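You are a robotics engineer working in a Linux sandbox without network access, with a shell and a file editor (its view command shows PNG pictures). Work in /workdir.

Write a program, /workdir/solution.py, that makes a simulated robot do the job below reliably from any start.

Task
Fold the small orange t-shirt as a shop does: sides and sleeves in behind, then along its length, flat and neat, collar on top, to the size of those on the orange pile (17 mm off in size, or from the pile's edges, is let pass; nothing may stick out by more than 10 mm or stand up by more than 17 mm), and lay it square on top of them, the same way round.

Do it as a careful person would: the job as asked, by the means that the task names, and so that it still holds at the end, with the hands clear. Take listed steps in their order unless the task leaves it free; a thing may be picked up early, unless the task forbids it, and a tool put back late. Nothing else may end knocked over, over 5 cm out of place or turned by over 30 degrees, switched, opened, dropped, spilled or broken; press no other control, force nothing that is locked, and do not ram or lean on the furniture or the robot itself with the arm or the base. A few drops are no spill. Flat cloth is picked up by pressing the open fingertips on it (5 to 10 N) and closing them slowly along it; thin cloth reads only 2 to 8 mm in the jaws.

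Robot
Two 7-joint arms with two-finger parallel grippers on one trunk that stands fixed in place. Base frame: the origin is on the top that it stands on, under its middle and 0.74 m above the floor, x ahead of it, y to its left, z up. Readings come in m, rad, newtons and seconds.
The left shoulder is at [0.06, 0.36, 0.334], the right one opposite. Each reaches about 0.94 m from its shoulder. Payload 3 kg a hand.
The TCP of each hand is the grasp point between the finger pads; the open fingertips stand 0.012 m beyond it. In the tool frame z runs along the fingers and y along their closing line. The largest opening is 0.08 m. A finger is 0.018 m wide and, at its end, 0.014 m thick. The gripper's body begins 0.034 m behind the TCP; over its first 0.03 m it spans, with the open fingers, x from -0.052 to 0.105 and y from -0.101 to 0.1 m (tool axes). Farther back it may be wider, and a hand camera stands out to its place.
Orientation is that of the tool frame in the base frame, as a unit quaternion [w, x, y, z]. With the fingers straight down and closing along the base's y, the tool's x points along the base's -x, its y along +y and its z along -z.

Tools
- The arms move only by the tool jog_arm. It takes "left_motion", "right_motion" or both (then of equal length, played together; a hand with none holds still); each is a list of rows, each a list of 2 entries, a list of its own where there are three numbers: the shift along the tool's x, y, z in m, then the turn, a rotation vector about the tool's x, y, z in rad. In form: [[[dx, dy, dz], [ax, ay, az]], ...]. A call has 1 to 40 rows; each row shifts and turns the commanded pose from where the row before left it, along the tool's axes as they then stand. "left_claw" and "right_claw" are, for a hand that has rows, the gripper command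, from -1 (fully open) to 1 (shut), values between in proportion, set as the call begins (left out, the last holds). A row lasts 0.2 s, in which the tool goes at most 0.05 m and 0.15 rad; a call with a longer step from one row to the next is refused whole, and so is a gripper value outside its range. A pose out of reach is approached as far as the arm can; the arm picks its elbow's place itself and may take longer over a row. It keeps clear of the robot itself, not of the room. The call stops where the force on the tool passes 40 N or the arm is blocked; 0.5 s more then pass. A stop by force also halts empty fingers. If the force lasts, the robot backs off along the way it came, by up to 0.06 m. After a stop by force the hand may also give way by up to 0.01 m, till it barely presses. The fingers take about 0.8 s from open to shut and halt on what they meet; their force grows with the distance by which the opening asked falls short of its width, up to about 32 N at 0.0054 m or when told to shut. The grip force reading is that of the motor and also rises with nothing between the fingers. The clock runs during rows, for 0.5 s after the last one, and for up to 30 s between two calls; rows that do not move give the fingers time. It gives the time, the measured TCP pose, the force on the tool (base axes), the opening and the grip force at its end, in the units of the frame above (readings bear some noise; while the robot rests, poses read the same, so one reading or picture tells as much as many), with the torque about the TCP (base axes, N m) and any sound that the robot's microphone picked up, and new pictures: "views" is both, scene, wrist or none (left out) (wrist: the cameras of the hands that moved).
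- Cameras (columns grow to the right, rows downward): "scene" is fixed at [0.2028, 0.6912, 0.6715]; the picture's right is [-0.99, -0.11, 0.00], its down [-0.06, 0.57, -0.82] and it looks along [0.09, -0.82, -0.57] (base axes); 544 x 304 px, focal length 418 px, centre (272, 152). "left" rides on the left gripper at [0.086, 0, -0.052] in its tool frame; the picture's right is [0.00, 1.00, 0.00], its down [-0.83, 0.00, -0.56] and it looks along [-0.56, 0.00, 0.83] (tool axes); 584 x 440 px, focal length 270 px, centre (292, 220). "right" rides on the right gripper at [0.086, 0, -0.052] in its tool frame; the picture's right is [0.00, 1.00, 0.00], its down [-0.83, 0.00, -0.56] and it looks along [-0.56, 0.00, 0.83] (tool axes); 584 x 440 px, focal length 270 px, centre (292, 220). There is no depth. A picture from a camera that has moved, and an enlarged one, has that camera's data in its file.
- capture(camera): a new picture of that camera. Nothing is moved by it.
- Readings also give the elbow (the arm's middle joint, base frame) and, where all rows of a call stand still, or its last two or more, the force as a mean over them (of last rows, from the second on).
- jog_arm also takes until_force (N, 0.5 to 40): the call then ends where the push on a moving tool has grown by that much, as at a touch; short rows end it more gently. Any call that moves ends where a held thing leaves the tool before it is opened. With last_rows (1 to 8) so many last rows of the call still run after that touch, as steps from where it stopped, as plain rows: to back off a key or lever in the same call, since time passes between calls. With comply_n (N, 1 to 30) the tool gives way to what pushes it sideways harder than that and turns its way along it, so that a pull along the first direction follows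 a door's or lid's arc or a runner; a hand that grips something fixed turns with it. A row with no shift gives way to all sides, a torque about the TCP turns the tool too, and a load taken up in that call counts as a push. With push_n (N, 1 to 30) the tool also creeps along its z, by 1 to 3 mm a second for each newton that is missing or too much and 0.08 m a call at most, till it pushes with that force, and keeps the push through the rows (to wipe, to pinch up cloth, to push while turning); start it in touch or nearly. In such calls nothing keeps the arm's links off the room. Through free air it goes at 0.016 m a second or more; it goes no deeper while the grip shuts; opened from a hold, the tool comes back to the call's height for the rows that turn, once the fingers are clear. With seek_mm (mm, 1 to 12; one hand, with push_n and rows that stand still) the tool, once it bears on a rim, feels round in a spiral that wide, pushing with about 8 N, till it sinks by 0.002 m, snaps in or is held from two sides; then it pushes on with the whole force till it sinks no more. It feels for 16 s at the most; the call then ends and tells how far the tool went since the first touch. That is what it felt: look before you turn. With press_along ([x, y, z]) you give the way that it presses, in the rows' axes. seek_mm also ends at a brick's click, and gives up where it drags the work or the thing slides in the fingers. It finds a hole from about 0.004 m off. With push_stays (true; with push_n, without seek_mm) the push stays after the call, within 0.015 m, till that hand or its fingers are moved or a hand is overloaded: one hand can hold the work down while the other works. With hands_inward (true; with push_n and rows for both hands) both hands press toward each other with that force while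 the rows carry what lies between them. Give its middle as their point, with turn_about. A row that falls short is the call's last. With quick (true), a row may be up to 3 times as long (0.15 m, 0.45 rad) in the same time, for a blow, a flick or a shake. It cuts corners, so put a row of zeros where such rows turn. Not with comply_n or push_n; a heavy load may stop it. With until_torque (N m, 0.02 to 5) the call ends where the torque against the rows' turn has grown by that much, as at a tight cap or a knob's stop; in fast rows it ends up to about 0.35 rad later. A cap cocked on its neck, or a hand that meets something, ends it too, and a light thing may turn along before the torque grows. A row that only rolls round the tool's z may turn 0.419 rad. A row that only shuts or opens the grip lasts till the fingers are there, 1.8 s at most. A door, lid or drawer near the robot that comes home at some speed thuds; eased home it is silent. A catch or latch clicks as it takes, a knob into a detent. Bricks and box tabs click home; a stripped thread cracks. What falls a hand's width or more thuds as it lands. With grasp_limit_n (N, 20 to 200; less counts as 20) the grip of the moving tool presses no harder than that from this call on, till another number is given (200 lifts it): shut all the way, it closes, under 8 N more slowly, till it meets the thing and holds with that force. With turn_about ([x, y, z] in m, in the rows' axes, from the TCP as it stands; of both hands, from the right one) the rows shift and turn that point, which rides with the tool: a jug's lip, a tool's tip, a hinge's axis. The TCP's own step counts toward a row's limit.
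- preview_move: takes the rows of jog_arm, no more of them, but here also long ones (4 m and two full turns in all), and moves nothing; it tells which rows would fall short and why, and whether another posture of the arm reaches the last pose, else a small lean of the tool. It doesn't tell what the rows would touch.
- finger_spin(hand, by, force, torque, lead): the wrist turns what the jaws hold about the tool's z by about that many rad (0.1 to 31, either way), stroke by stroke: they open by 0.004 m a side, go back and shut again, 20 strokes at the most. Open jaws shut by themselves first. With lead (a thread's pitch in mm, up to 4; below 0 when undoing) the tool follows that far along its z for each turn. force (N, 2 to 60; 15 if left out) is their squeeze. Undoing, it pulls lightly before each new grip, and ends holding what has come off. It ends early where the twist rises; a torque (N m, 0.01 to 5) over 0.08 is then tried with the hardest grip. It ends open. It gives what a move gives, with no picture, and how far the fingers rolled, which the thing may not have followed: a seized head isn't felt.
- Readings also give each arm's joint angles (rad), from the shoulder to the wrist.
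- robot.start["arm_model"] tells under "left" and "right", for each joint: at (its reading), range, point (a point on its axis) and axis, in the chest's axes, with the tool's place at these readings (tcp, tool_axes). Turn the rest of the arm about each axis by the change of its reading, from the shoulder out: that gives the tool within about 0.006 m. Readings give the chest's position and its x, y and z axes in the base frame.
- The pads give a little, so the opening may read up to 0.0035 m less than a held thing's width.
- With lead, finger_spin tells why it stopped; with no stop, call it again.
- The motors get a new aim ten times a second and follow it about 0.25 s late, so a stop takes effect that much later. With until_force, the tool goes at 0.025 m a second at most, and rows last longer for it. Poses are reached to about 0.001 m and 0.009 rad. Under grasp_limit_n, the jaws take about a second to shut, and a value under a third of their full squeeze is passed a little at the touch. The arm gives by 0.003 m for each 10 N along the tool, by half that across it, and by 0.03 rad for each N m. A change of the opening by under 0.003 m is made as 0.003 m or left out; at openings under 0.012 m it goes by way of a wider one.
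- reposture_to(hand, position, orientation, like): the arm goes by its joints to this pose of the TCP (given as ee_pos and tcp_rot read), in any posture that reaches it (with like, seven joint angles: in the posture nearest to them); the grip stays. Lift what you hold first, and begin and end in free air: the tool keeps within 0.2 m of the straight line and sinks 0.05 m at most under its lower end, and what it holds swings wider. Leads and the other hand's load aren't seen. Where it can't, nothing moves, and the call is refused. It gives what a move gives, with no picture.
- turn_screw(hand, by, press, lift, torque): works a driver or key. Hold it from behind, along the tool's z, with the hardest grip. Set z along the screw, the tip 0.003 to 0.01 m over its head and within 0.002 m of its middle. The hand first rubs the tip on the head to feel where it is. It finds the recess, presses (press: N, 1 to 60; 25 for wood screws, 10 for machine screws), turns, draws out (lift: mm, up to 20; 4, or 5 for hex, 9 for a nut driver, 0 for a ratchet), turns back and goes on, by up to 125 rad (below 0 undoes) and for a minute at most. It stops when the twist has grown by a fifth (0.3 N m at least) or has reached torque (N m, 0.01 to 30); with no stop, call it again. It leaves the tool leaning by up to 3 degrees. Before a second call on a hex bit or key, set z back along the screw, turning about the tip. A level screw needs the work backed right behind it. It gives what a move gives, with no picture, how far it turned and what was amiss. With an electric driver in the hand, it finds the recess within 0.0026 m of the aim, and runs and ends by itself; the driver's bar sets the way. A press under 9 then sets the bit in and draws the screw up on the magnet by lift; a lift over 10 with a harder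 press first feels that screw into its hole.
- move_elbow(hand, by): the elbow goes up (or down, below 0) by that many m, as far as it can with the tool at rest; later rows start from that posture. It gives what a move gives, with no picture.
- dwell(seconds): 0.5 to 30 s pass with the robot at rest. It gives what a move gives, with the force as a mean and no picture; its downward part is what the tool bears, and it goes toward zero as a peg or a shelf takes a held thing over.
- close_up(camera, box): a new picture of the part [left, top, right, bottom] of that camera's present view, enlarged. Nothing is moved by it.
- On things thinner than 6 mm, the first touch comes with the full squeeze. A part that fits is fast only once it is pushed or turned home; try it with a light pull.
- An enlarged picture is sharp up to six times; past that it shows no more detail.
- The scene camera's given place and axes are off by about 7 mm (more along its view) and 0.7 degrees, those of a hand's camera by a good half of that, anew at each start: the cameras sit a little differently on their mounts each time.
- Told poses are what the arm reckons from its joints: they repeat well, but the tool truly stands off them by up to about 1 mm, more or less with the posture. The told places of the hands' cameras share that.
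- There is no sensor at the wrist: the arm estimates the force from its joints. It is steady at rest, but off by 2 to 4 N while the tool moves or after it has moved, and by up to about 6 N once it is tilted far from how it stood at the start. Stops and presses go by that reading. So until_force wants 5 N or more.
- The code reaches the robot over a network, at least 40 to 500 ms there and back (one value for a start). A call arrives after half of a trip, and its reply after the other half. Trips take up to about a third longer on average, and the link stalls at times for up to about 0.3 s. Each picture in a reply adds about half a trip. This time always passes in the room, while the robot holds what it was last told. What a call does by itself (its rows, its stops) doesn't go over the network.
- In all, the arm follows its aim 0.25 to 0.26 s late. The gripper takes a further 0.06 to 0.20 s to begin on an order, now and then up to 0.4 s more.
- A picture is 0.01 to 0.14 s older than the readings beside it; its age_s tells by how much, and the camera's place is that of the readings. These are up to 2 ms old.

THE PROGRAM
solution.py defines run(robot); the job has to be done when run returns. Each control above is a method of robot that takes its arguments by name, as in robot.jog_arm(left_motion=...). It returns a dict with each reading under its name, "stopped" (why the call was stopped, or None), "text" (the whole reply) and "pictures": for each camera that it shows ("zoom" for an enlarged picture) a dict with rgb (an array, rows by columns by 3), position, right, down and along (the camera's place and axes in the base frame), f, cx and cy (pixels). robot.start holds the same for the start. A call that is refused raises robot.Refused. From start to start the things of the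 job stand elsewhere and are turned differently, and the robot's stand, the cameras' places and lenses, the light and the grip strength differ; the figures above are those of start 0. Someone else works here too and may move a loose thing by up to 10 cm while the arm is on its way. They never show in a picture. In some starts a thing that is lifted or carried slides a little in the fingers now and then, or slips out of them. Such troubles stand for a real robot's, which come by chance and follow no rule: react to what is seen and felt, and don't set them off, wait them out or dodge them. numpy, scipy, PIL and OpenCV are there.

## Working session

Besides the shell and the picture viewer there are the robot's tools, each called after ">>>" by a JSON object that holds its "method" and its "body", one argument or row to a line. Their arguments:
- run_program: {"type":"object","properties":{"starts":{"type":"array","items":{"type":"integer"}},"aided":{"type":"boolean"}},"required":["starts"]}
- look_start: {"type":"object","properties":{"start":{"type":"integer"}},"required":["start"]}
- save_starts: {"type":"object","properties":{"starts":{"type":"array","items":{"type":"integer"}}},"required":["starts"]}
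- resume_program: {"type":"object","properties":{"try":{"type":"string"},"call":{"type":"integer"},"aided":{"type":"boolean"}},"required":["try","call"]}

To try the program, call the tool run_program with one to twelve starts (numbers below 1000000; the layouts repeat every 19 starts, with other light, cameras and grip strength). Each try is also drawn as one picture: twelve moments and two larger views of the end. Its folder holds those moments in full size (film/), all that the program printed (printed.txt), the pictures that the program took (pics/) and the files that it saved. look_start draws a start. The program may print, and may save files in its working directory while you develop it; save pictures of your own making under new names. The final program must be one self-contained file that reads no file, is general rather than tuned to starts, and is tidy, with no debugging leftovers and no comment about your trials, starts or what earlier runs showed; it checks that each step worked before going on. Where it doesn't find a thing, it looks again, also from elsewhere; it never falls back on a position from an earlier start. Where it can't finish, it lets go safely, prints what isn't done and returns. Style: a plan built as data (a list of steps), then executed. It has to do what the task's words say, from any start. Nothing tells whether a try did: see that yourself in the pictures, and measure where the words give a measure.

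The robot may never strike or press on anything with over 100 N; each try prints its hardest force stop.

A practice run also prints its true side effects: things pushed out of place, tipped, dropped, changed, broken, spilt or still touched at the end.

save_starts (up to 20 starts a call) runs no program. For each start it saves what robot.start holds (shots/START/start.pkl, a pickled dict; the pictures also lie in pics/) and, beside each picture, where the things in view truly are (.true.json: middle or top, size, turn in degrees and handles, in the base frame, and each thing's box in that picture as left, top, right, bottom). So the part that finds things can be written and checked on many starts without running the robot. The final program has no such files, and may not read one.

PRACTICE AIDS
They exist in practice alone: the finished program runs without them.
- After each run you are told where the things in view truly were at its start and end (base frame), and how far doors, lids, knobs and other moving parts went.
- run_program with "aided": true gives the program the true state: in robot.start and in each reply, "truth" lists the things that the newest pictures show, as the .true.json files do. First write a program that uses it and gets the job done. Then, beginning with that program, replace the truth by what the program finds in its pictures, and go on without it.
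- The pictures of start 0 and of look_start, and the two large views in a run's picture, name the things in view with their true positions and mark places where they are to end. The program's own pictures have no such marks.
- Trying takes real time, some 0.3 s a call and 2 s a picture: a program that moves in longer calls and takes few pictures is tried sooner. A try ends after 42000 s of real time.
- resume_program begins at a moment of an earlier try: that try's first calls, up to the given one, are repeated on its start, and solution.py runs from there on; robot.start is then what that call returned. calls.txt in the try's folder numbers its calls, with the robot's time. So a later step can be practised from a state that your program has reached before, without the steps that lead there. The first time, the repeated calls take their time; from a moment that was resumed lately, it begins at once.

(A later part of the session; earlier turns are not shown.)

View /tmp/v.png

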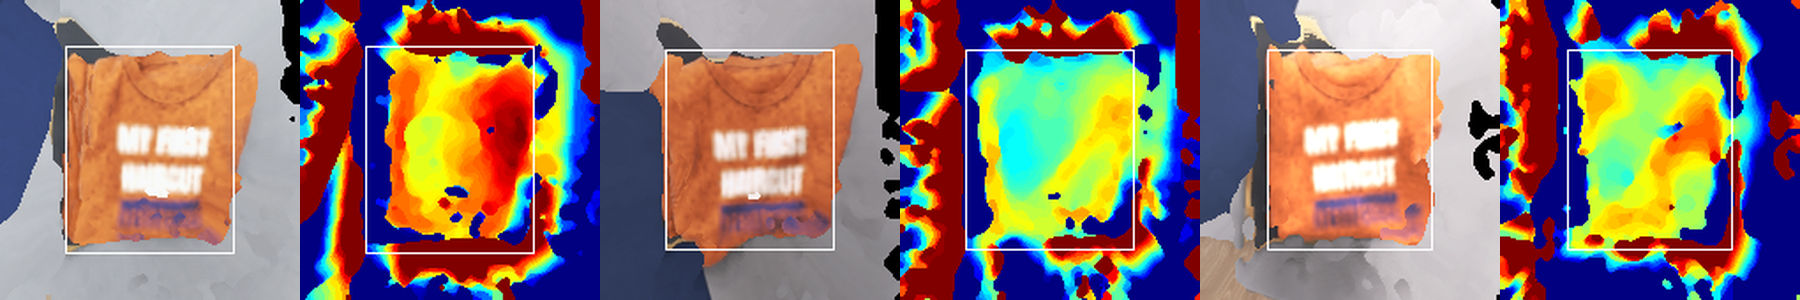

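```bash
cd /workdir; wc -l src/*; cat src/a_core.py
```

```text
  374 src/a_core.py
  285 src/b_vision.py
  654 src/c_job.py
    2 src/mk.sh
    1 src/p.py
    7 src/t_batch.py
   27 src/t_draw.py
   12 src/t_fl.py
   18 src/t_fold.py
   19 src/t_hang.py
   34 src/t_hem.py
   21 src/t_late.py
   24 src/t_lay.py
   23 src/t_probe.py
   32 src/t_reach.py
   31 src/t_shake.py
    3 src/t_stop.py
   87 src/x1.py
  110 src/x2.py
   98 src/z_hook.py
 1862 total
"""Fold a t-shirt as a shop does and lay it on the pile of folded ones.

Positions are in the table frame: the base frame turned so that x runs along the working
mat, away from the robot, and y across it, away from the table's open edge. Lengths are in
metres and angles in degrees. The job is the list PLAN at the end of the file.
"""
from collections import namedtuple

import cv2
import numpy as np
from scipy import ndimage
from scipy.spatial.transform import Rotation
from scipy.stats import theilslopes

LEFT, RIGHT = "left", "right"
HANDS = (LEFT, RIGHT)
UP = np.array([0.0, 0.0, 1.0])
STILL = [[0.0, 0.0, 0.0], [0.0, 0.0, 0.0]]


class Setback(Exception):
    """A step did not work."""


class Miss(Setback):
    """A pinch got no cloth and was let go on the spot, so that the step can be tried again."""


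# ---------------------------------------------------------------- geometry

def point(x, y, z=0.0):
    return np.array([x, y, z], float)


def level(p, z=0.0):
    return point(p[0], p[1], z)


def span(v):
    return float(np.hypot(v[0], v[1]))


def heading(angle):
    return point(np.cos(np.radians(angle)), np.sin(np.radians(angle)))


def bearing(v):
    return float(np.degrees(np.arctan2(v[1], v[0])))


def wrap(angle, period=360.0):
    return (angle + period / 2) % period - period / 2


def turn(axis, angle):
    return Rotation.from_rotvec(np.radians(angle) * np.asarray(axis, float)).as_matrix()


def facing(yaw, pitch=0.0):
    """Fingers down, closing across `yaw`; with `pitch` they point forward along it."""
    return turn(UP, yaw) @ turn((0, -1, 0), pitch) @ np.diag([-1.0, 1.0, -1.0])


def leaning(rotation, toward, angle):
    """The same hand with its wrist tipped toward a horizontal direction."""
    return turn(np.cross(UP, toward), angle) @ rotation


def yaw_of(rotation):
    return bearing(rotation[:, 1]) - 90.0


def closing_yaw(direction, near):
    """Of the two yaws that close the fingers along a direction, the one next to `near`."""
    return near + wrap(bearing(direction) - 90 - near, 180)


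class Frame:
    """A place on the table with a direction `along` and one `across`, to its right."""

    def __init__(self, origin, angle):
        self.origin, self.angle = level(origin), angle
        self.along, self.across = heading(angle), heading(angle - 90)

    def at(self, along, across, z=0.0):
        return self.origin + along * self.along + across * self.across + z * UP

    def local(self, points):
        offset = np.asarray(points)[..., :2] - self.origin[:2]
        return offset @ self.along[:2], offset @ self.across[:2]

    def turned(self, angle):
        return Frame(self.origin, self.angle + angle)

    def toward(self, other, part):
        """A frame part of the way to another."""
        return Frame(self.origin + part * (other.origin - self.origin),
                     self.angle + part * wrap(other.angle - self.angle))


def abreast(frame, along, z, half, roll=0.0, lean=0.0):
    """Both hands side by side, `half` off a frame's axis, closing along it, wrists leaning apart."""
    return {hand: (frame.at(along, side * half, z),
                   leaning(facing(frame.angle + 90 * side, lean), frame.along, roll))
            for hand, side in zip(HANDS, (1, -1))}


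# ---------------------------------------------------------------- the arms

def jog_rows(track):
    """The steps between poses, each in the axes of the tool as it then stands."""
    return [[(tool.T @ (goal - position)).round(6).tolist(),
             Rotation.from_matrix(tool.T @ aim).as_rotvec().round(6).tolist()]
            for (position, tool), (goal, aim) in zip(track, track[1:])]


class Arm:
    """Kinematics of one arm in the base frame, to choose postures with the elbow up."""

    def __init__(self, model, chest):
        self.rest = np.array(model["at"])
        self.low, self.high = np.array(model["range"]).T
        self.points = np.array(model["point"]) + chest
        self.axes = np.array(model["axis"], float)
        self.axes /= np.linalg.norm(self.axes, axis=1)[:, None]
        self.tcp = np.array(model["tcp"]) + chest
        self.tool = Rotation.from_matrix(np.array(model["tool_axes"]).T).as_matrix()
        self.shoulder = self.points[0]

    def forward(self, joints):
        turns = Rotation.from_rotvec(self.axes * (joints - self.rest)[:, None]).as_matrix()
        rotation, shift, points, axes = np.eye(3), np.zeros(3), [], []
        for step, pivot, axis in zip(turns, self.points, self.axes):
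            points.append(rotation @ pivot + shift)
            axes.append(rotation @ axis)
            shift = shift + rotation @ (pivot - step @ pivot)
            rotation = rotation @ step
        return rotation @ self.tcp + shift, rotation @ self.tool, np.array(points), np.array(axes)

    def posture(self, position, rotation):
        """Joint angles for a pose with the upper arm untwisted, or None where it is out of reach."""
        azimuth = np.radians(bearing(position - self.shoulder))
        free = [0, 1, 3, 4, 5, 6]
        for wrist in (-0.8, -2.6, 1.0):
            joints = np.array([-azimuth, 0.2, 0.0, 2.2, 0.0, 0.6, wrist])
            for _ in range(60):
                tcp, tool, points, axes = self.forward(joints)
                error = np.r_[position - tcp, Rotation.from_matrix(rotation @ tool.T).as_rotvec()]
                if np.abs(error).max() < 5e-4:
                    return joints
                jacobian = np.vstack([np.cross(axes, tcp - points).T, axes.T])[:, free]
                step = jacobian.T @ np.linalg.solve(jacobian @ jacobian.T + 1e-5 * np.eye(6), error)
                joints[free] += step * 0.4 / max(np.abs(step).max(), 0.4)
                joints = np.clip(joints, self.low + 0.04, self.high - 0.04)
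        return None


class Rig:
    """The robot, commanded in the table frame."""

    FINGERTIP = 0.012                    # beyond the TCP
    WRIST = 0.207                        # behind the TCP
    WRIST_REACH = (0.325, 0.76)          # from the shoulder
    CAMERA = point(0.086, 0.0, -0.052)   # in the tool frame
    CAMERA_PITCH = -23.0                 # keeps the fingers out of the middle of a top view
    NO_CLOTH = 0.0006                    # an opening under this
    SWING = 6                            # rows in which the hanging shirt swings to and fro

    def __init__(self, robot, table_angle):
        self.robot, self.now = robot, dict(robot.start)
        self.axes = turn(UP, table_angle)
        self.holding = set()
        self.camera_error = {hand: np.zeros(3) for hand in HANDS}   # in the tool frame
        chest = np.array(self.now["chest position"])
        self.arms = {hand: Arm(self.now["arm_model"][hand], chest) for hand in HANDS}

    def call(self, tool, **arguments):
        try:
            reply = getattr(self.robot, tool)(**arguments)
        except self.robot.Refused as refusal:
            raise Setback(f"{tool} was refused: {refusal}") from refusal
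        self.now.update(reply)
        return reply

    def position(self, hand):
        return self.axes.T @ np.array(self.now[hand + "_ee_pos"])

    def rotation(self, hand):
        return self.axes.T @ Rotation.from_quat(np.roll(self.now[hand + "_tcp_rot"], -1)).as_matrix()

    def shoulder(self, hand):
        return self.axes.T @ self.arms[hand].shoulder

    def reaches(self, hand, position, rotation):
        reach = np.linalg.norm(position - self.WRIST * rotation[:, 2] - self.shoulder(hand))
        return self.WRIST_REACH[0] <= reach <= self.WRIST_REACH[1]

    def within_reach(self, hand, position, rotation, axis=None):
        """The rotation, tipped as little as needed (about an axis) to keep the wrist in the arm's range."""
        angles = range(-60, 40, 3) if axis is None else range(-36, 37, 3)
        if axis is None:
            axis = heading(bearing(position - self.shoulder(hand)) + 90)
        for angle in sorted(angles, key=abs):
            if self.reaches(hand, position, turn(axis, angle) @ rotation):
                return turn(axis, angle) @ rotation
        return rotation

    def tracks(self, paths, step, calm):
        """The hands' poses row by row, in time with each other, from where they are through their paths.

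        With `calm` the way is averaged over one swing of the hanging shirt, which keeps it from swinging.
        """
        tracks = {hand: [(self.position(hand), self.rotation(hand))] for hand in paths}
        for goals in zip(*paths.values()):
            legs = {}
            for hand, (goal, aim) in zip(paths, goals):
                position, rotation = tracks[hand][-1]
                aim = rotation if aim is None else self.within_reach(hand, goal, aim)
                legs[hand] = position, rotation, goal - position, Rotation.from_matrix(rotation.T @ aim).as_rotvec()
            count = 1 + int(max(max(np.linalg.norm(shift) / step, np.linalg.norm(twist) / 0.14)
                                for _, _, shift, twist in legs.values()))
            for hand, (position, rotation, shift, twist) in legs.items():
                tracks[hand] += [(position + part * shift, rotation @ Rotation.from_rotvec(part * twist).as_matrix())
                                 for part in np.arange(1, count + 1) / count]
        if calm:
            for hand, track in tracks.items():
                positions, rotations = zip(*track[:1] * (self.SWING // 2), *track, *track[-1:] * (self.SWING // 2))
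                tracks[hand] = list(zip(ndimage.uniform_filter1d(positions, self.SWING, axis=0, mode="nearest"), rotations))
        return tracks

    def move(self, paths, step=0.045, opening=None, rest=0, calm=False, stalls=2, **touch):
        """Go through {hand: [(position, rotation or None), ...]}; True if ended by a touch.

        Where an arm stalls on the way, the elbows are raised and the rest of the way is tried again.
        """
        tracks = {hand: track + track[-1:] * rest for hand, track in self.tracks(paths, step, calm).items()}
        claws = {} if opening is None else {hand + "_claw": max(1 - opening / 0.04, -1) for hand in paths}
        for first in range(0, len(next(iter(tracks.values()))) - 1, 40):
            parts = {hand: track[first:first + 41] for hand, track in tracks.items()}
            motions = {hand + "_motion": jog_rows(part) for hand, part in parts.items()}
            stopped = self.call("jog_arm", **motions, **claws, **touch)["stopped"]
            self.check_grips()
            if stopped and touch:
                return True
            if stopped:
                raise Setback(f"the arm was stopped: {stopped}")
            distances = np.max([[np.linalg.norm(position - self.position(hand)) for position, _ in part]
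                                for hand, part in parts.items()], axis=0)
            if distances[-1] > 0.025 and not touch:
                if not (stalls and [hand for hand in paths if self.raise_elbow(hand)]):
                    raise Setback("a hand did not get to its place")
                onward = first + distances.argmin() + 1
                return self.move({hand: track[onward:] for hand, track in tracks.items()}, 0.049, stalls=stalls - 1)
        return False

    def follow(self, stations, **options):
        """Go through [{hand: (position, rotation)}, ...]."""
        return self.move({hand: [poses[hand] for poses in stations] for hand in stations[0]}, **options)

    def shift(self, shifts, **options):
        """Move hands by a list of offsets from where they are, without turning them."""
        paths = {hand: [(self.position(hand) + offset, None) for offset in offsets]
                 for hand, offsets in shifts.items()}
        return self.move(paths, **options)

    def travel(self, hand, position, rotation):
        """Take an empty hand through free air to a pose, with the elbow up if there is a way."""
        rotation = self.within_reach(hand, position, rotation)
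        place, tool = self.axes @ position, self.axes @ rotation
        joints = self.arms[hand].posture(place, tool)
        orientation = np.roll(Rotation.from_matrix(tool).as_quat(), 1)
        like = {} if joints is None else {"like": joints.tolist()}
        try:
            reply = self.call("reposture_to", hand=hand, position=place.tolist(),
                              orientation=orientation.tolist(), **like)
        except Setback:
            self.move({hand: [(position, rotation)]})
            return
        if reply["stopped"]:
            raise Setback(f"the arm was stopped: {reply['stopped']}")

    def raise_elbow(self, hand):
        """Bring an elbow back over its arm; True if it had sagged to the side."""
        _, lift, twist = self.now[hand + "_joint angles"][:3]
        sagged = abs(np.sin(lift) * np.sin(twist)) > 0.2
        if sagged:
            self.call("move_elbow", hand=hand, by=0.15)
        return sagged

    def approach(self, poses):
        for hand, (position, rotation) in poses.items():
            self.travel(hand, position, rotation)

    def check_grips(self):
        lost = {hand for hand in self.holding if self.now[hand + "_grip_width"] < self.NO_CLOTH}
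        self.holding -= lost
        if lost:
            raise Setback(f"no cloth in the {' and '.join(sorted(lost))} hand")

    def press(self, hands, force, shut=False):
        """Push the fingertips down on what is just below them."""
        claws = {hand + "_claw": 1 for hand in hands if shut}
        reply = self.call("jog_arm", **{hand + "_motion": [STILL] * 2 for hand in hands}, **claws, push_n=force)
        if reply["stopped"]:
            raise Setback(f"the arm was stopped: {reply['stopped']}")

    def stand_on(self, grips, opening):
        """Press open fingertips on the cloth at {hand: (place, rotation)}, both equally low."""
        above = {}
        for hand, (place, rotation) in grips.items():
            rotation = self.within_reach(hand, place, rotation, axis=rotation[:, 1])
            if not self.reaches(hand, place, rotation):
                raise Setback(f"the {hand} hand can't get to the cloth")
            above[hand] = [(place + 0.07 * UP, rotation)]
        self.move(above, opening=opening)
        self.move({hand: [(place + 0.019 * UP, None)] for hand, (place, _) in grips.items()}, step=0.02)
        self.press(grips, 6)

    def take_hold(self, hands):
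        """Check that the shut fingers hold cloth; if those of one hand don't, all let go again."""
        if not all(self.NO_CLOTH < self.now[hand + "_grip_width"] < 0.016 for hand in hands):
            self.release({hand: 0 * UP for hand in hands}, opening=0.036)
            raise Miss("the fingers did not get hold of the cloth")
        self.holding |= set(hands)

    def pinch(self, grips, opening=0.04, least=NO_CLOTH):
        """A hand that gets less than `least` of cloth between its fingers pinches once more, harder."""
        self.stand_on(grips, opening)
        self.press(grips, 6, shut=True)
        thin = [hand for hand in grips if self.now[hand + "_grip_width"] < least]
        if thin:
            self.shift({hand: [0 * UP] for hand in thin}, opening=opening + 0.006, rest=1)
            self.press(thin, 10)
            self.press(thin, 10, shut=True)
        self.take_hold(grips)

    def pinch_corner(self, hand, tip, way, yaw):
        """Pinch a corner that points along `way`; on thick cloth, tip the outer finger down."""
        self.stand_on({hand: (tip - 0.007 * way, facing(yaw))}, 0.036)
        if self.position(hand)[2] > 0.018:
            outward = 0.003 if self.position(hand)[2] < 0.0194 else 0.008
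            place = self.position(hand) + outward * way + 0.002 * UP
            self.move({hand: [(place, leaning(self.rotation(hand), way, 10))]})
            self.press([hand], 8)
        self.press([hand], 8, shut=True)
        self.take_hold([hand])

    def release(self, ways, opening=0.026):
        """Open a little, slip off the cloth's edge by {hand: offset} and rise, opening fully."""
        self.holding -= set(ways)
        self.shift({hand: [0 * UP] for hand in ways}, opening=opening, rest=1)
        self.shift({hand: [way, way + 0.06 * UP] for hand, way in ways.items()}, step=0.03)
        self.shift({hand: [0.06 * UP + self.clearance(hand)] for hand in ways}, opening=0.08)

    def clearance(self, hand):
        """The step that takes a hand clear of the other one."""
        away = 2 * self.position(hand) - self.position(LEFT) - self.position(RIGHT)
        return max(0.11 - span(away) / 2, 0) * heading(bearing(away))

    def look(self, hand, centre, half, height, yaw, slant=0.0):
        """A picture of `half` to either side of `centre`, from `height` and `slant` off the vertical."""
        camera = level(centre, height) - height * np.tan(np.radians(slant)) * heading(yaw)
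        wide = min(270 * half / height, 292)
        high = min(0.85 * wide, 168)
        box = [292 - wide, 168 - high, 292 + wide, 168 + high]
        return self.picture(hand, camera, facing(yaw, self.CAMERA_PITCH + slant), box)

    def picture(self, hand, camera, rotation, box):
        """Bring a hand's camera to a place and take a part of its view."""
        self.travel(hand, camera - rotation @ self.CAMERA, rotation)
        reply = self.call("close_up", camera=hand, box=[int(side) for side in box])
        picture = Picture(reply["pictures"]["zoom"], self.axes)
        picture.position += self.rotation(hand) @ self.camera_error[hand]
        return picture
```

```bash
cd /workdir; cat src/b_vision.py
```

```text
# ---------------------------------------------------------------- seeing

GRID = 0.002                 # of the top views
PILE_TOP = 0.048
PILE_RIM = 0.032             # height of the pile's outline
LAID_RIM = 0.060             # ... and of that of a shirt on it
CUFF = 0.089                 # length of a sleeve's end

Pile = namedtuple("Pile", "frame length width picture")  # frame: its middle, toward the collars
Edge = namedtuple("Edge", "offset slope wobble")         # a straight side in a frame
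Cuff = namedtuple("Cuff", "tip way side")                # its edge runs to the left (1) or right (-1) of `way`
Laid = namedtuple("Laid", "ends sides summit")           # overhangs, those of the sides with their places along


def disc(radius):
    size = 2 * int(round(radius / GRID)) + 1
    return cv2.getStructuringElement(cv2.MORPH_ELLIPSE, (size, size))


def opened(mask, radius):
    return cv2.morphologyEx(mask.astype(np.uint8), cv2.MORPH_OPEN, disc(radius)) > 0


def closed(mask, radius):
    return cv2.morphologyEx(mask.astype(np.uint8), cv2.MORPH_CLOSE, disc(radius),
                            borderType=cv2.BORDER_CONSTANT, borderValue=0) > 0


def patches(mask, least_area):
    """The connected parts of a mask, the largest first."""
    labels, _ = ndimage.label(mask)
    areas = np.bincount(labels.ravel())[1:] * GRID ** 2
    return [labels == index + 1 for index in np.argsort(-areas) if areas[index] >= least_area]


class Picture:
    """A camera picture with its camera's place in the table frame."""

    def __init__(self, data, axes):
        self.rgb = cv2.GaussianBlur(data["rgb"], (0, 0), 0.7)
        self.focal, self.centre = data["f"], np.array([data["cx"], data["cy"]])
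        self.position = axes.T @ np.array(data["position"])
        self.basis = axes.T @ np.array([data["right"], data["down"], data["along"]]).T

    def pixels(self, points):
        seen = (points - self.position) @ self.basis
        return self.centre + self.focal * seen[..., :2] / np.maximum(seen[..., 2:], 1e-3)


class View:
    """A picture redrawn on a grid of points in space, with its colours sorted."""

    def __init__(self, picture, points):
        self.picture, self.points = picture, points
        pixels = (picture.pixels(points) - 0.5).astype(np.float32)
        self.rgb = cv2.remap(picture.rgb, pixels[..., 0], pixels[..., 1], cv2.INTER_LINEAR)
        self.seen = np.all((pixels >= 0) & (pixels <= np.array(picture.rgb.shape[1::-1]) - 1), -1)
        red, green, blue = np.moveaxis(self.rgb.astype(np.float32) + 3, -1, 0)
        self.blueness = (blue - red) / (blue + red)
        least_red = np.where(red > 250, 0.1, 0.19)   # overexposed orange turns yellow
        self.orange = self.seen & ((red - green) / (red + green) > least_red) & (self.blueness < -0.34)
        self.lightness = green + blue

    def cloth(self):
        """Orange cloth with its print, without specks."""
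        return opened(ndimage.binary_fill_holes(self.orange), 0.004)


class TopView(View):
    """The table from above, to scale at a given height."""

    def __init__(self, picture, z):
        x, y = np.meshgrid(np.arange(-0.15, 1.0, GRID), np.arange(-0.65, 0.2, GRID), indexing="ij")
        super().__init__(picture, np.stack([x, y, np.full_like(x, z)], -1))
        self.z = z

    def shows(self, place, radius):
        return self.seen[np.linalg.norm(self.points[..., :2] - place[:2], axis=-1) < radius].all()

    def hidden_by(self, pile):
        """Where the pile appears in this view."""
        camera, mask = self.picture.position, np.zeros(self.seen.shape, np.uint8)
        corners = np.array([pile.frame.at(a * (pile.length / 2 + 0.012), b * (pile.width / 2 + 0.012), z)
                            for a in (-1, 1) for b in (-1, 1) for z in (0.006, PILE_TOP)])
        shown = camera + (corners - camera) * (self.z - camera[2]) / (corners[:, 2:] - camera[2])
        cells = ((shown - self.points[0, 0])[:, 1::-1] / GRID).astype(np.int32)
        return cv2.fillConvexPoly(mask, cv2.convexHull(cells), 1) > 0


class Shape:
    """The outline of the shirt in a top view."""

    def __init__(self, view, mask):
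        self.view, self.mask = view, mask
        self.points = view.points[mask][:, :2]
        self.middle = level(self.points.mean(0))

    def tip(self, direction, allowed=None):
        """The outermost point toward a direction, and the way that the cloth points there."""
        points = self.points if allowed is None else self.points[allowed]
        reach = points @ direction[:2]
        tip = points[reach > reach.max() - 0.003].mean(0)
        around = self.points[np.linalg.norm(self.points - tip, axis=1) < 0.05]
        return level(tip), heading(bearing(tip - around.mean(0)))

    def angle_at(self, corner):
        """The angle that the cloth fills around a corner."""
        return 360 * (np.linalg.norm(self.points - corner[:2], axis=1) < 0.05).sum() * GRID ** 2 / (np.pi * 0.05 ** 2)

    def outline(self):
        """Points of the outline at even steps of GRID, counterclockwise."""
        contours = cv2.findContours(self.mask.astype(np.uint8), cv2.RETR_EXTERNAL, cv2.CHAIN_APPROX_NONE)[0]
        columns, rows = max(contours, key=len)[:, 0].T
        points = ndimage.gaussian_filter1d(self.view.points[rows, columns, :2], 1, axis=0, mode="wrap")
        run = np.cumsum(np.linalg.norm(points - np.roll(points, 1, 0), axis=1))
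        return np.column_stack([np.interp(np.arange(0, run[-1], GRID), run, values, period=run[-1]) for values in points.T])

    def round_from(self, corner, distance):
        """The point of the outline a distance on from a corner, and the way out of the cloth there."""
        outline = self.outline()
        index = np.linalg.norm(outline - corner[:2], axis=1).argmin() + int(round(distance / GRID))
        before, here, after = outline[np.array([index - 9, index, index + 9]) % len(outline)]
        return level(here), heading(bearing(after - before) - 90)

    def cuffs(self):
        """Sleeve ends, the clearest first: straight edges of a cuff's length between square corners.

        Each is given by its upper corner, which has less cloth around it, and the way that this points.
        """
        outline, found = self.outline(), []
        for first in range(len(outline)):
            for count in range(40, 55, 2):
                run = outline[np.arange(first - 8, first + count + 9) % len(outline)]
                edge = run[8:-8]
                before, along, after = bearing(edge[0] - run[0]), bearing(edge[-1] - edge[0]), bearing(run[-1] - edge[-1])
                turns = wrap(along - before), wrap(after - along)
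                if min(turns) > 40:
                    bow = np.abs((edge - edge[0]) @ heading(along + 90)[:2]).max()
                    square = np.minimum(turns, 75).sum() - 2 * max(max(turns) - 95, 0)
                    misfit = 8000 * bow + 2000 * max(abs(span(edge[-1] - edge[0]) - CUFF) - 0.005, 0)
                    found.append((square - misfit, edge[0], edge[-1], along))
        cuffs = []
        for _, begin, end, along in sorted((cuff for cuff in found if cuff[0] > 100), key=lambda cuff: -cuff[0]):
            around = [np.linalg.norm(self.points - corner, axis=1) for corner in (begin, end)]
            upper = int((around[1] < 0.06).sum() < (around[0] < 0.06).sum())
            way = heading(along + (-135, -45)[upper])
            tip = self.tip(way, around[upper] < 0.015)[0]
            whole = self.view.shows(begin, 0.012) and self.view.shows(end, 0.012)
            if whole and all(span(tip - other) > 0.11 for other, _, _ in cuffs):
                cuffs.append(Cuff(tip, way, 1 - 2 * upper))
        return cuffs

    def edge(self, frame, side, low, high):
        """The left (-1) or right (1) side between two distances along a frame."""
        along, across = frame.local(self.points)
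        stations = np.arange(low, high, 0.005)
        slices = [across[np.abs(along - station) < 0.0025] for station in stations]
        if min(len(part) for part in slices) == 0:
            raise Setback("the shirt does not lie where it should")
        outermost = np.array([side * (side * part).max() for part in slices])
        slope, offset = theilslopes(outermost, stations, method="joint")[:2]
        return Edge(offset, slope, np.abs(outermost - offset - slope * stations).max())

    def ends(self, frame, half_width):
        """Where the cloth begins and ends along a frame, within a band around its axis."""
        along, across = frame.local(self.points)
        slices = [along[np.abs(across - station) < 0.0025]
                  for station in np.arange(-half_width, half_width, 0.005)]
        if min(len(part) for part in slices) == 0:
            raise Setback("the shirt does not lie where it should")
        return (np.percentile([part.min() for part in slices], 35),
                np.percentile([part.max() for part in slices], 85))


def shift_between(first, second):
    """By how much the table appears shifted in one picture against another from the same place."""
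    views, margin = [TopView(picture, 0.006) for picture in (first, second)], 15
    shared = cv2.erode((views[0].seen & views[1].seen).astype(np.uint8), disc(0.04))
    inner = np.s_[margin:-margin, margin:-margin]
    before, after = (np.clip(view.blueness, -0.4, 0.2) for view in views)
    misfit = cv2.matchTemplate(after, before[inner], cv2.TM_SQDIFF, mask=shared[inner].astype(np.float32))
    return GRID * (np.array(np.unravel_index(misfit.argmin(), misfit.shape)) - margin)


def find_mat(picture):
    """The turn of the mat in the table frame, y of the table's open edge beside it, and x of its end."""
    view = TopView(picture, 0.0)
    lit = view.seen & (view.lightness > 30)
    blue = lit & (view.blueness > np.percentile(view.blueness[lit], 96) - 0.14)
    parts = patches(opened(blue, 0.008), 0.01)
    if not parts:
        raise Setback("the mat is not in view")
    points = view.points[np.any(parts, 0)][:, :2]
    angle = cv2.minAreaRect(points.astype(np.float32))[2]
    middle, rim = points[:, 0].mean(), points[:, 1].min()
    band = np.abs(view.points[:, 0, 0] - middle) < 0.1
    beyond = (view.points[0, :, 1] < rim - 0.012) & (view.points[0, :, 1] > rim - 0.08)
    profile = np.median(view.blueness[band][:, beyond], 0)
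    drop = ndimage.gaussian_filter1d(profile, 1.5, order=1)
    bare = patches(opened(view.seen & (np.abs(view.blueness - profile[-6:].mean()) < 0.07), 0.008), 0.01)
    if not bare:
        raise Setback("the table is not in view")
    end = np.percentile(view.points[bare[0]][:, 0], 99.7)
    return wrap(angle, 90), float(view.points[0, beyond, 1][np.argmax(drop)]), float(end)


def find_pile(picture, angle_before=None):
    """The folded shirts: an orange rectangle with white print near its fold, or None."""
    view = TopView(picture, PILE_RIM)
    cloth = ndimage.binary_fill_holes(closed(view.orange, 0.006))
    best, most = None, 0.002
    for core in patches(opened(cloth, 0.045), 0.015):
        mask = opened(cloth & (cv2.dilate(core.astype(np.uint8), disc(0.05)) > 0), 0.008)
        mask = max(patches(mask, 0.0), key=lambda part: (part & core).sum())
        centre, size, angle = cv2.minAreaRect(view.points[mask][:, :2].astype(np.float32))
        white = mask & ~view.orange & (view.lightness > 1.6 * np.median(view.lightness[mask]))
        boxy = mask.sum() * GRID ** 2 > 0.76 * size[0] * size[1] and max(size) < 0.29
        if boxy and white.sum() * GRID ** 2 > most:
            frame = Frame(centre, angle if size[0] > size[1] else angle + 90)
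            if frame.local(view.points[white])[0].mean() > 0:
                frame = frame.turned(180)
            if angle_before is not None:
                frame = Frame(centre, angle_before + wrap(angle - angle_before, 90))
            best, most = Pile(frame, max(size), min(size), picture), white.sum() * GRID ** 2
    return best


def find_shirt(picture, pile, near=None, z=0.006):
    """The loose shirt: the largest cloth beside the pile, or the one next to a place."""
    view = TopView(picture, z)
    cloth = view.cloth()
    if pile is not None:
        cloth &= ~view.hidden_by(pile)
    shapes = [Shape(view, part & cloth) for part in patches(closed(cloth, 0.018), 0.005)]
    shapes = [shape for shape in shapes if shape.middle[0] < 0.6 or pile is None]
    if not shapes:
        raise Setback("the shirt is not in view")
    if near is None:
        return shapes[0]
    return min(shapes, key=lambda shape: np.linalg.norm(shape.points - near[:2], axis=1).min())


def find_lowest(pictures, hand):
    """The lowest point of the shirt that hangs from a place, by two level views of it."""
    sideways, z = np.meshgrid(np.arange(-0.16, 0.16, GRID), hand[2] - np.arange(0.24, 0.55, GRID), indexing="ij")
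    normals, heights = [], []
    for picture in pictures:
        side = heading(bearing(hand - picture.position) + 90)
        view = View(picture, level(hand) + sideways[..., None] * side + z[..., None] * UP)
        parts = patches(opened(closed(view.orange, 0.004), 0.004), 0.002)
        if not parts:
            raise Setback("the shirt is not seen to hang from the hand")
        points = view.points[parts[0]]
        lowest = points[points[:, 2] < points[:, 2].min() + 0.006].mean(0)
        normals.append(heading(bearing(lowest - picture.position) + 90)[:2])
        heights.append(lowest[2])
    offsets = [normal @ picture.position[:2] for normal, picture in zip(normals, pictures)]
    return level(np.linalg.solve(normals, offsets), np.mean(heights))


def find_relief(pictures, frame):
    """Along, across, height and view of the pile's surroundings, by where two pictures of them agree."""
    along, across = np.meshgrid(*[np.arange(-0.17, 0.17, GRID)] * 2, indexing="ij")
    ground = frame.at(along[..., None], across[..., None])
    levels, misfits = np.arange(0.0, 0.12, 0.001), []
    for z in levels:
        first, second = (np.log(View(picture, ground + z * UP).lightness) for picture in pictures)
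        difference = first - second
        misfits.append(cv2.GaussianBlur(np.abs(difference - cv2.GaussianBlur(difference, (0, 0), 4)), (0, 0), 2.5))
    height = ndimage.median_filter(levels[np.argmin(misfits, axis=0)], 5)
    return along, across, height, View(pictures[0], ground + height[..., None] * UP)


def find_laid(pictures, pile):
    """How the shirt lies on the pile, by pictures from above the pile's left and right side."""
    outlines = [np.array(pile.frame.local(find_shirt(picture, None, pile.frame.origin, LAID_RIM).points))
                for picture in pictures]
    ends = np.mean([(-along.min(), along.max()) for along, _ in outlines], 0) - pile.length / 2
    sides = [(along[side * across > (side * across).max() - 0.004].mean(), (side * across).max() - pile.width / 2)
             for side, (along, across) in zip((-1, 1), outlines)]
    along, across, height, view = find_relief(pictures, pile.frame)
    top = (np.abs(along) < pile.length / 2 - 0.008) & (np.abs(across) < pile.width / 2 - 0.008)
    return Laid(ends, sides, view.points[top][height[top].argmax()])
```

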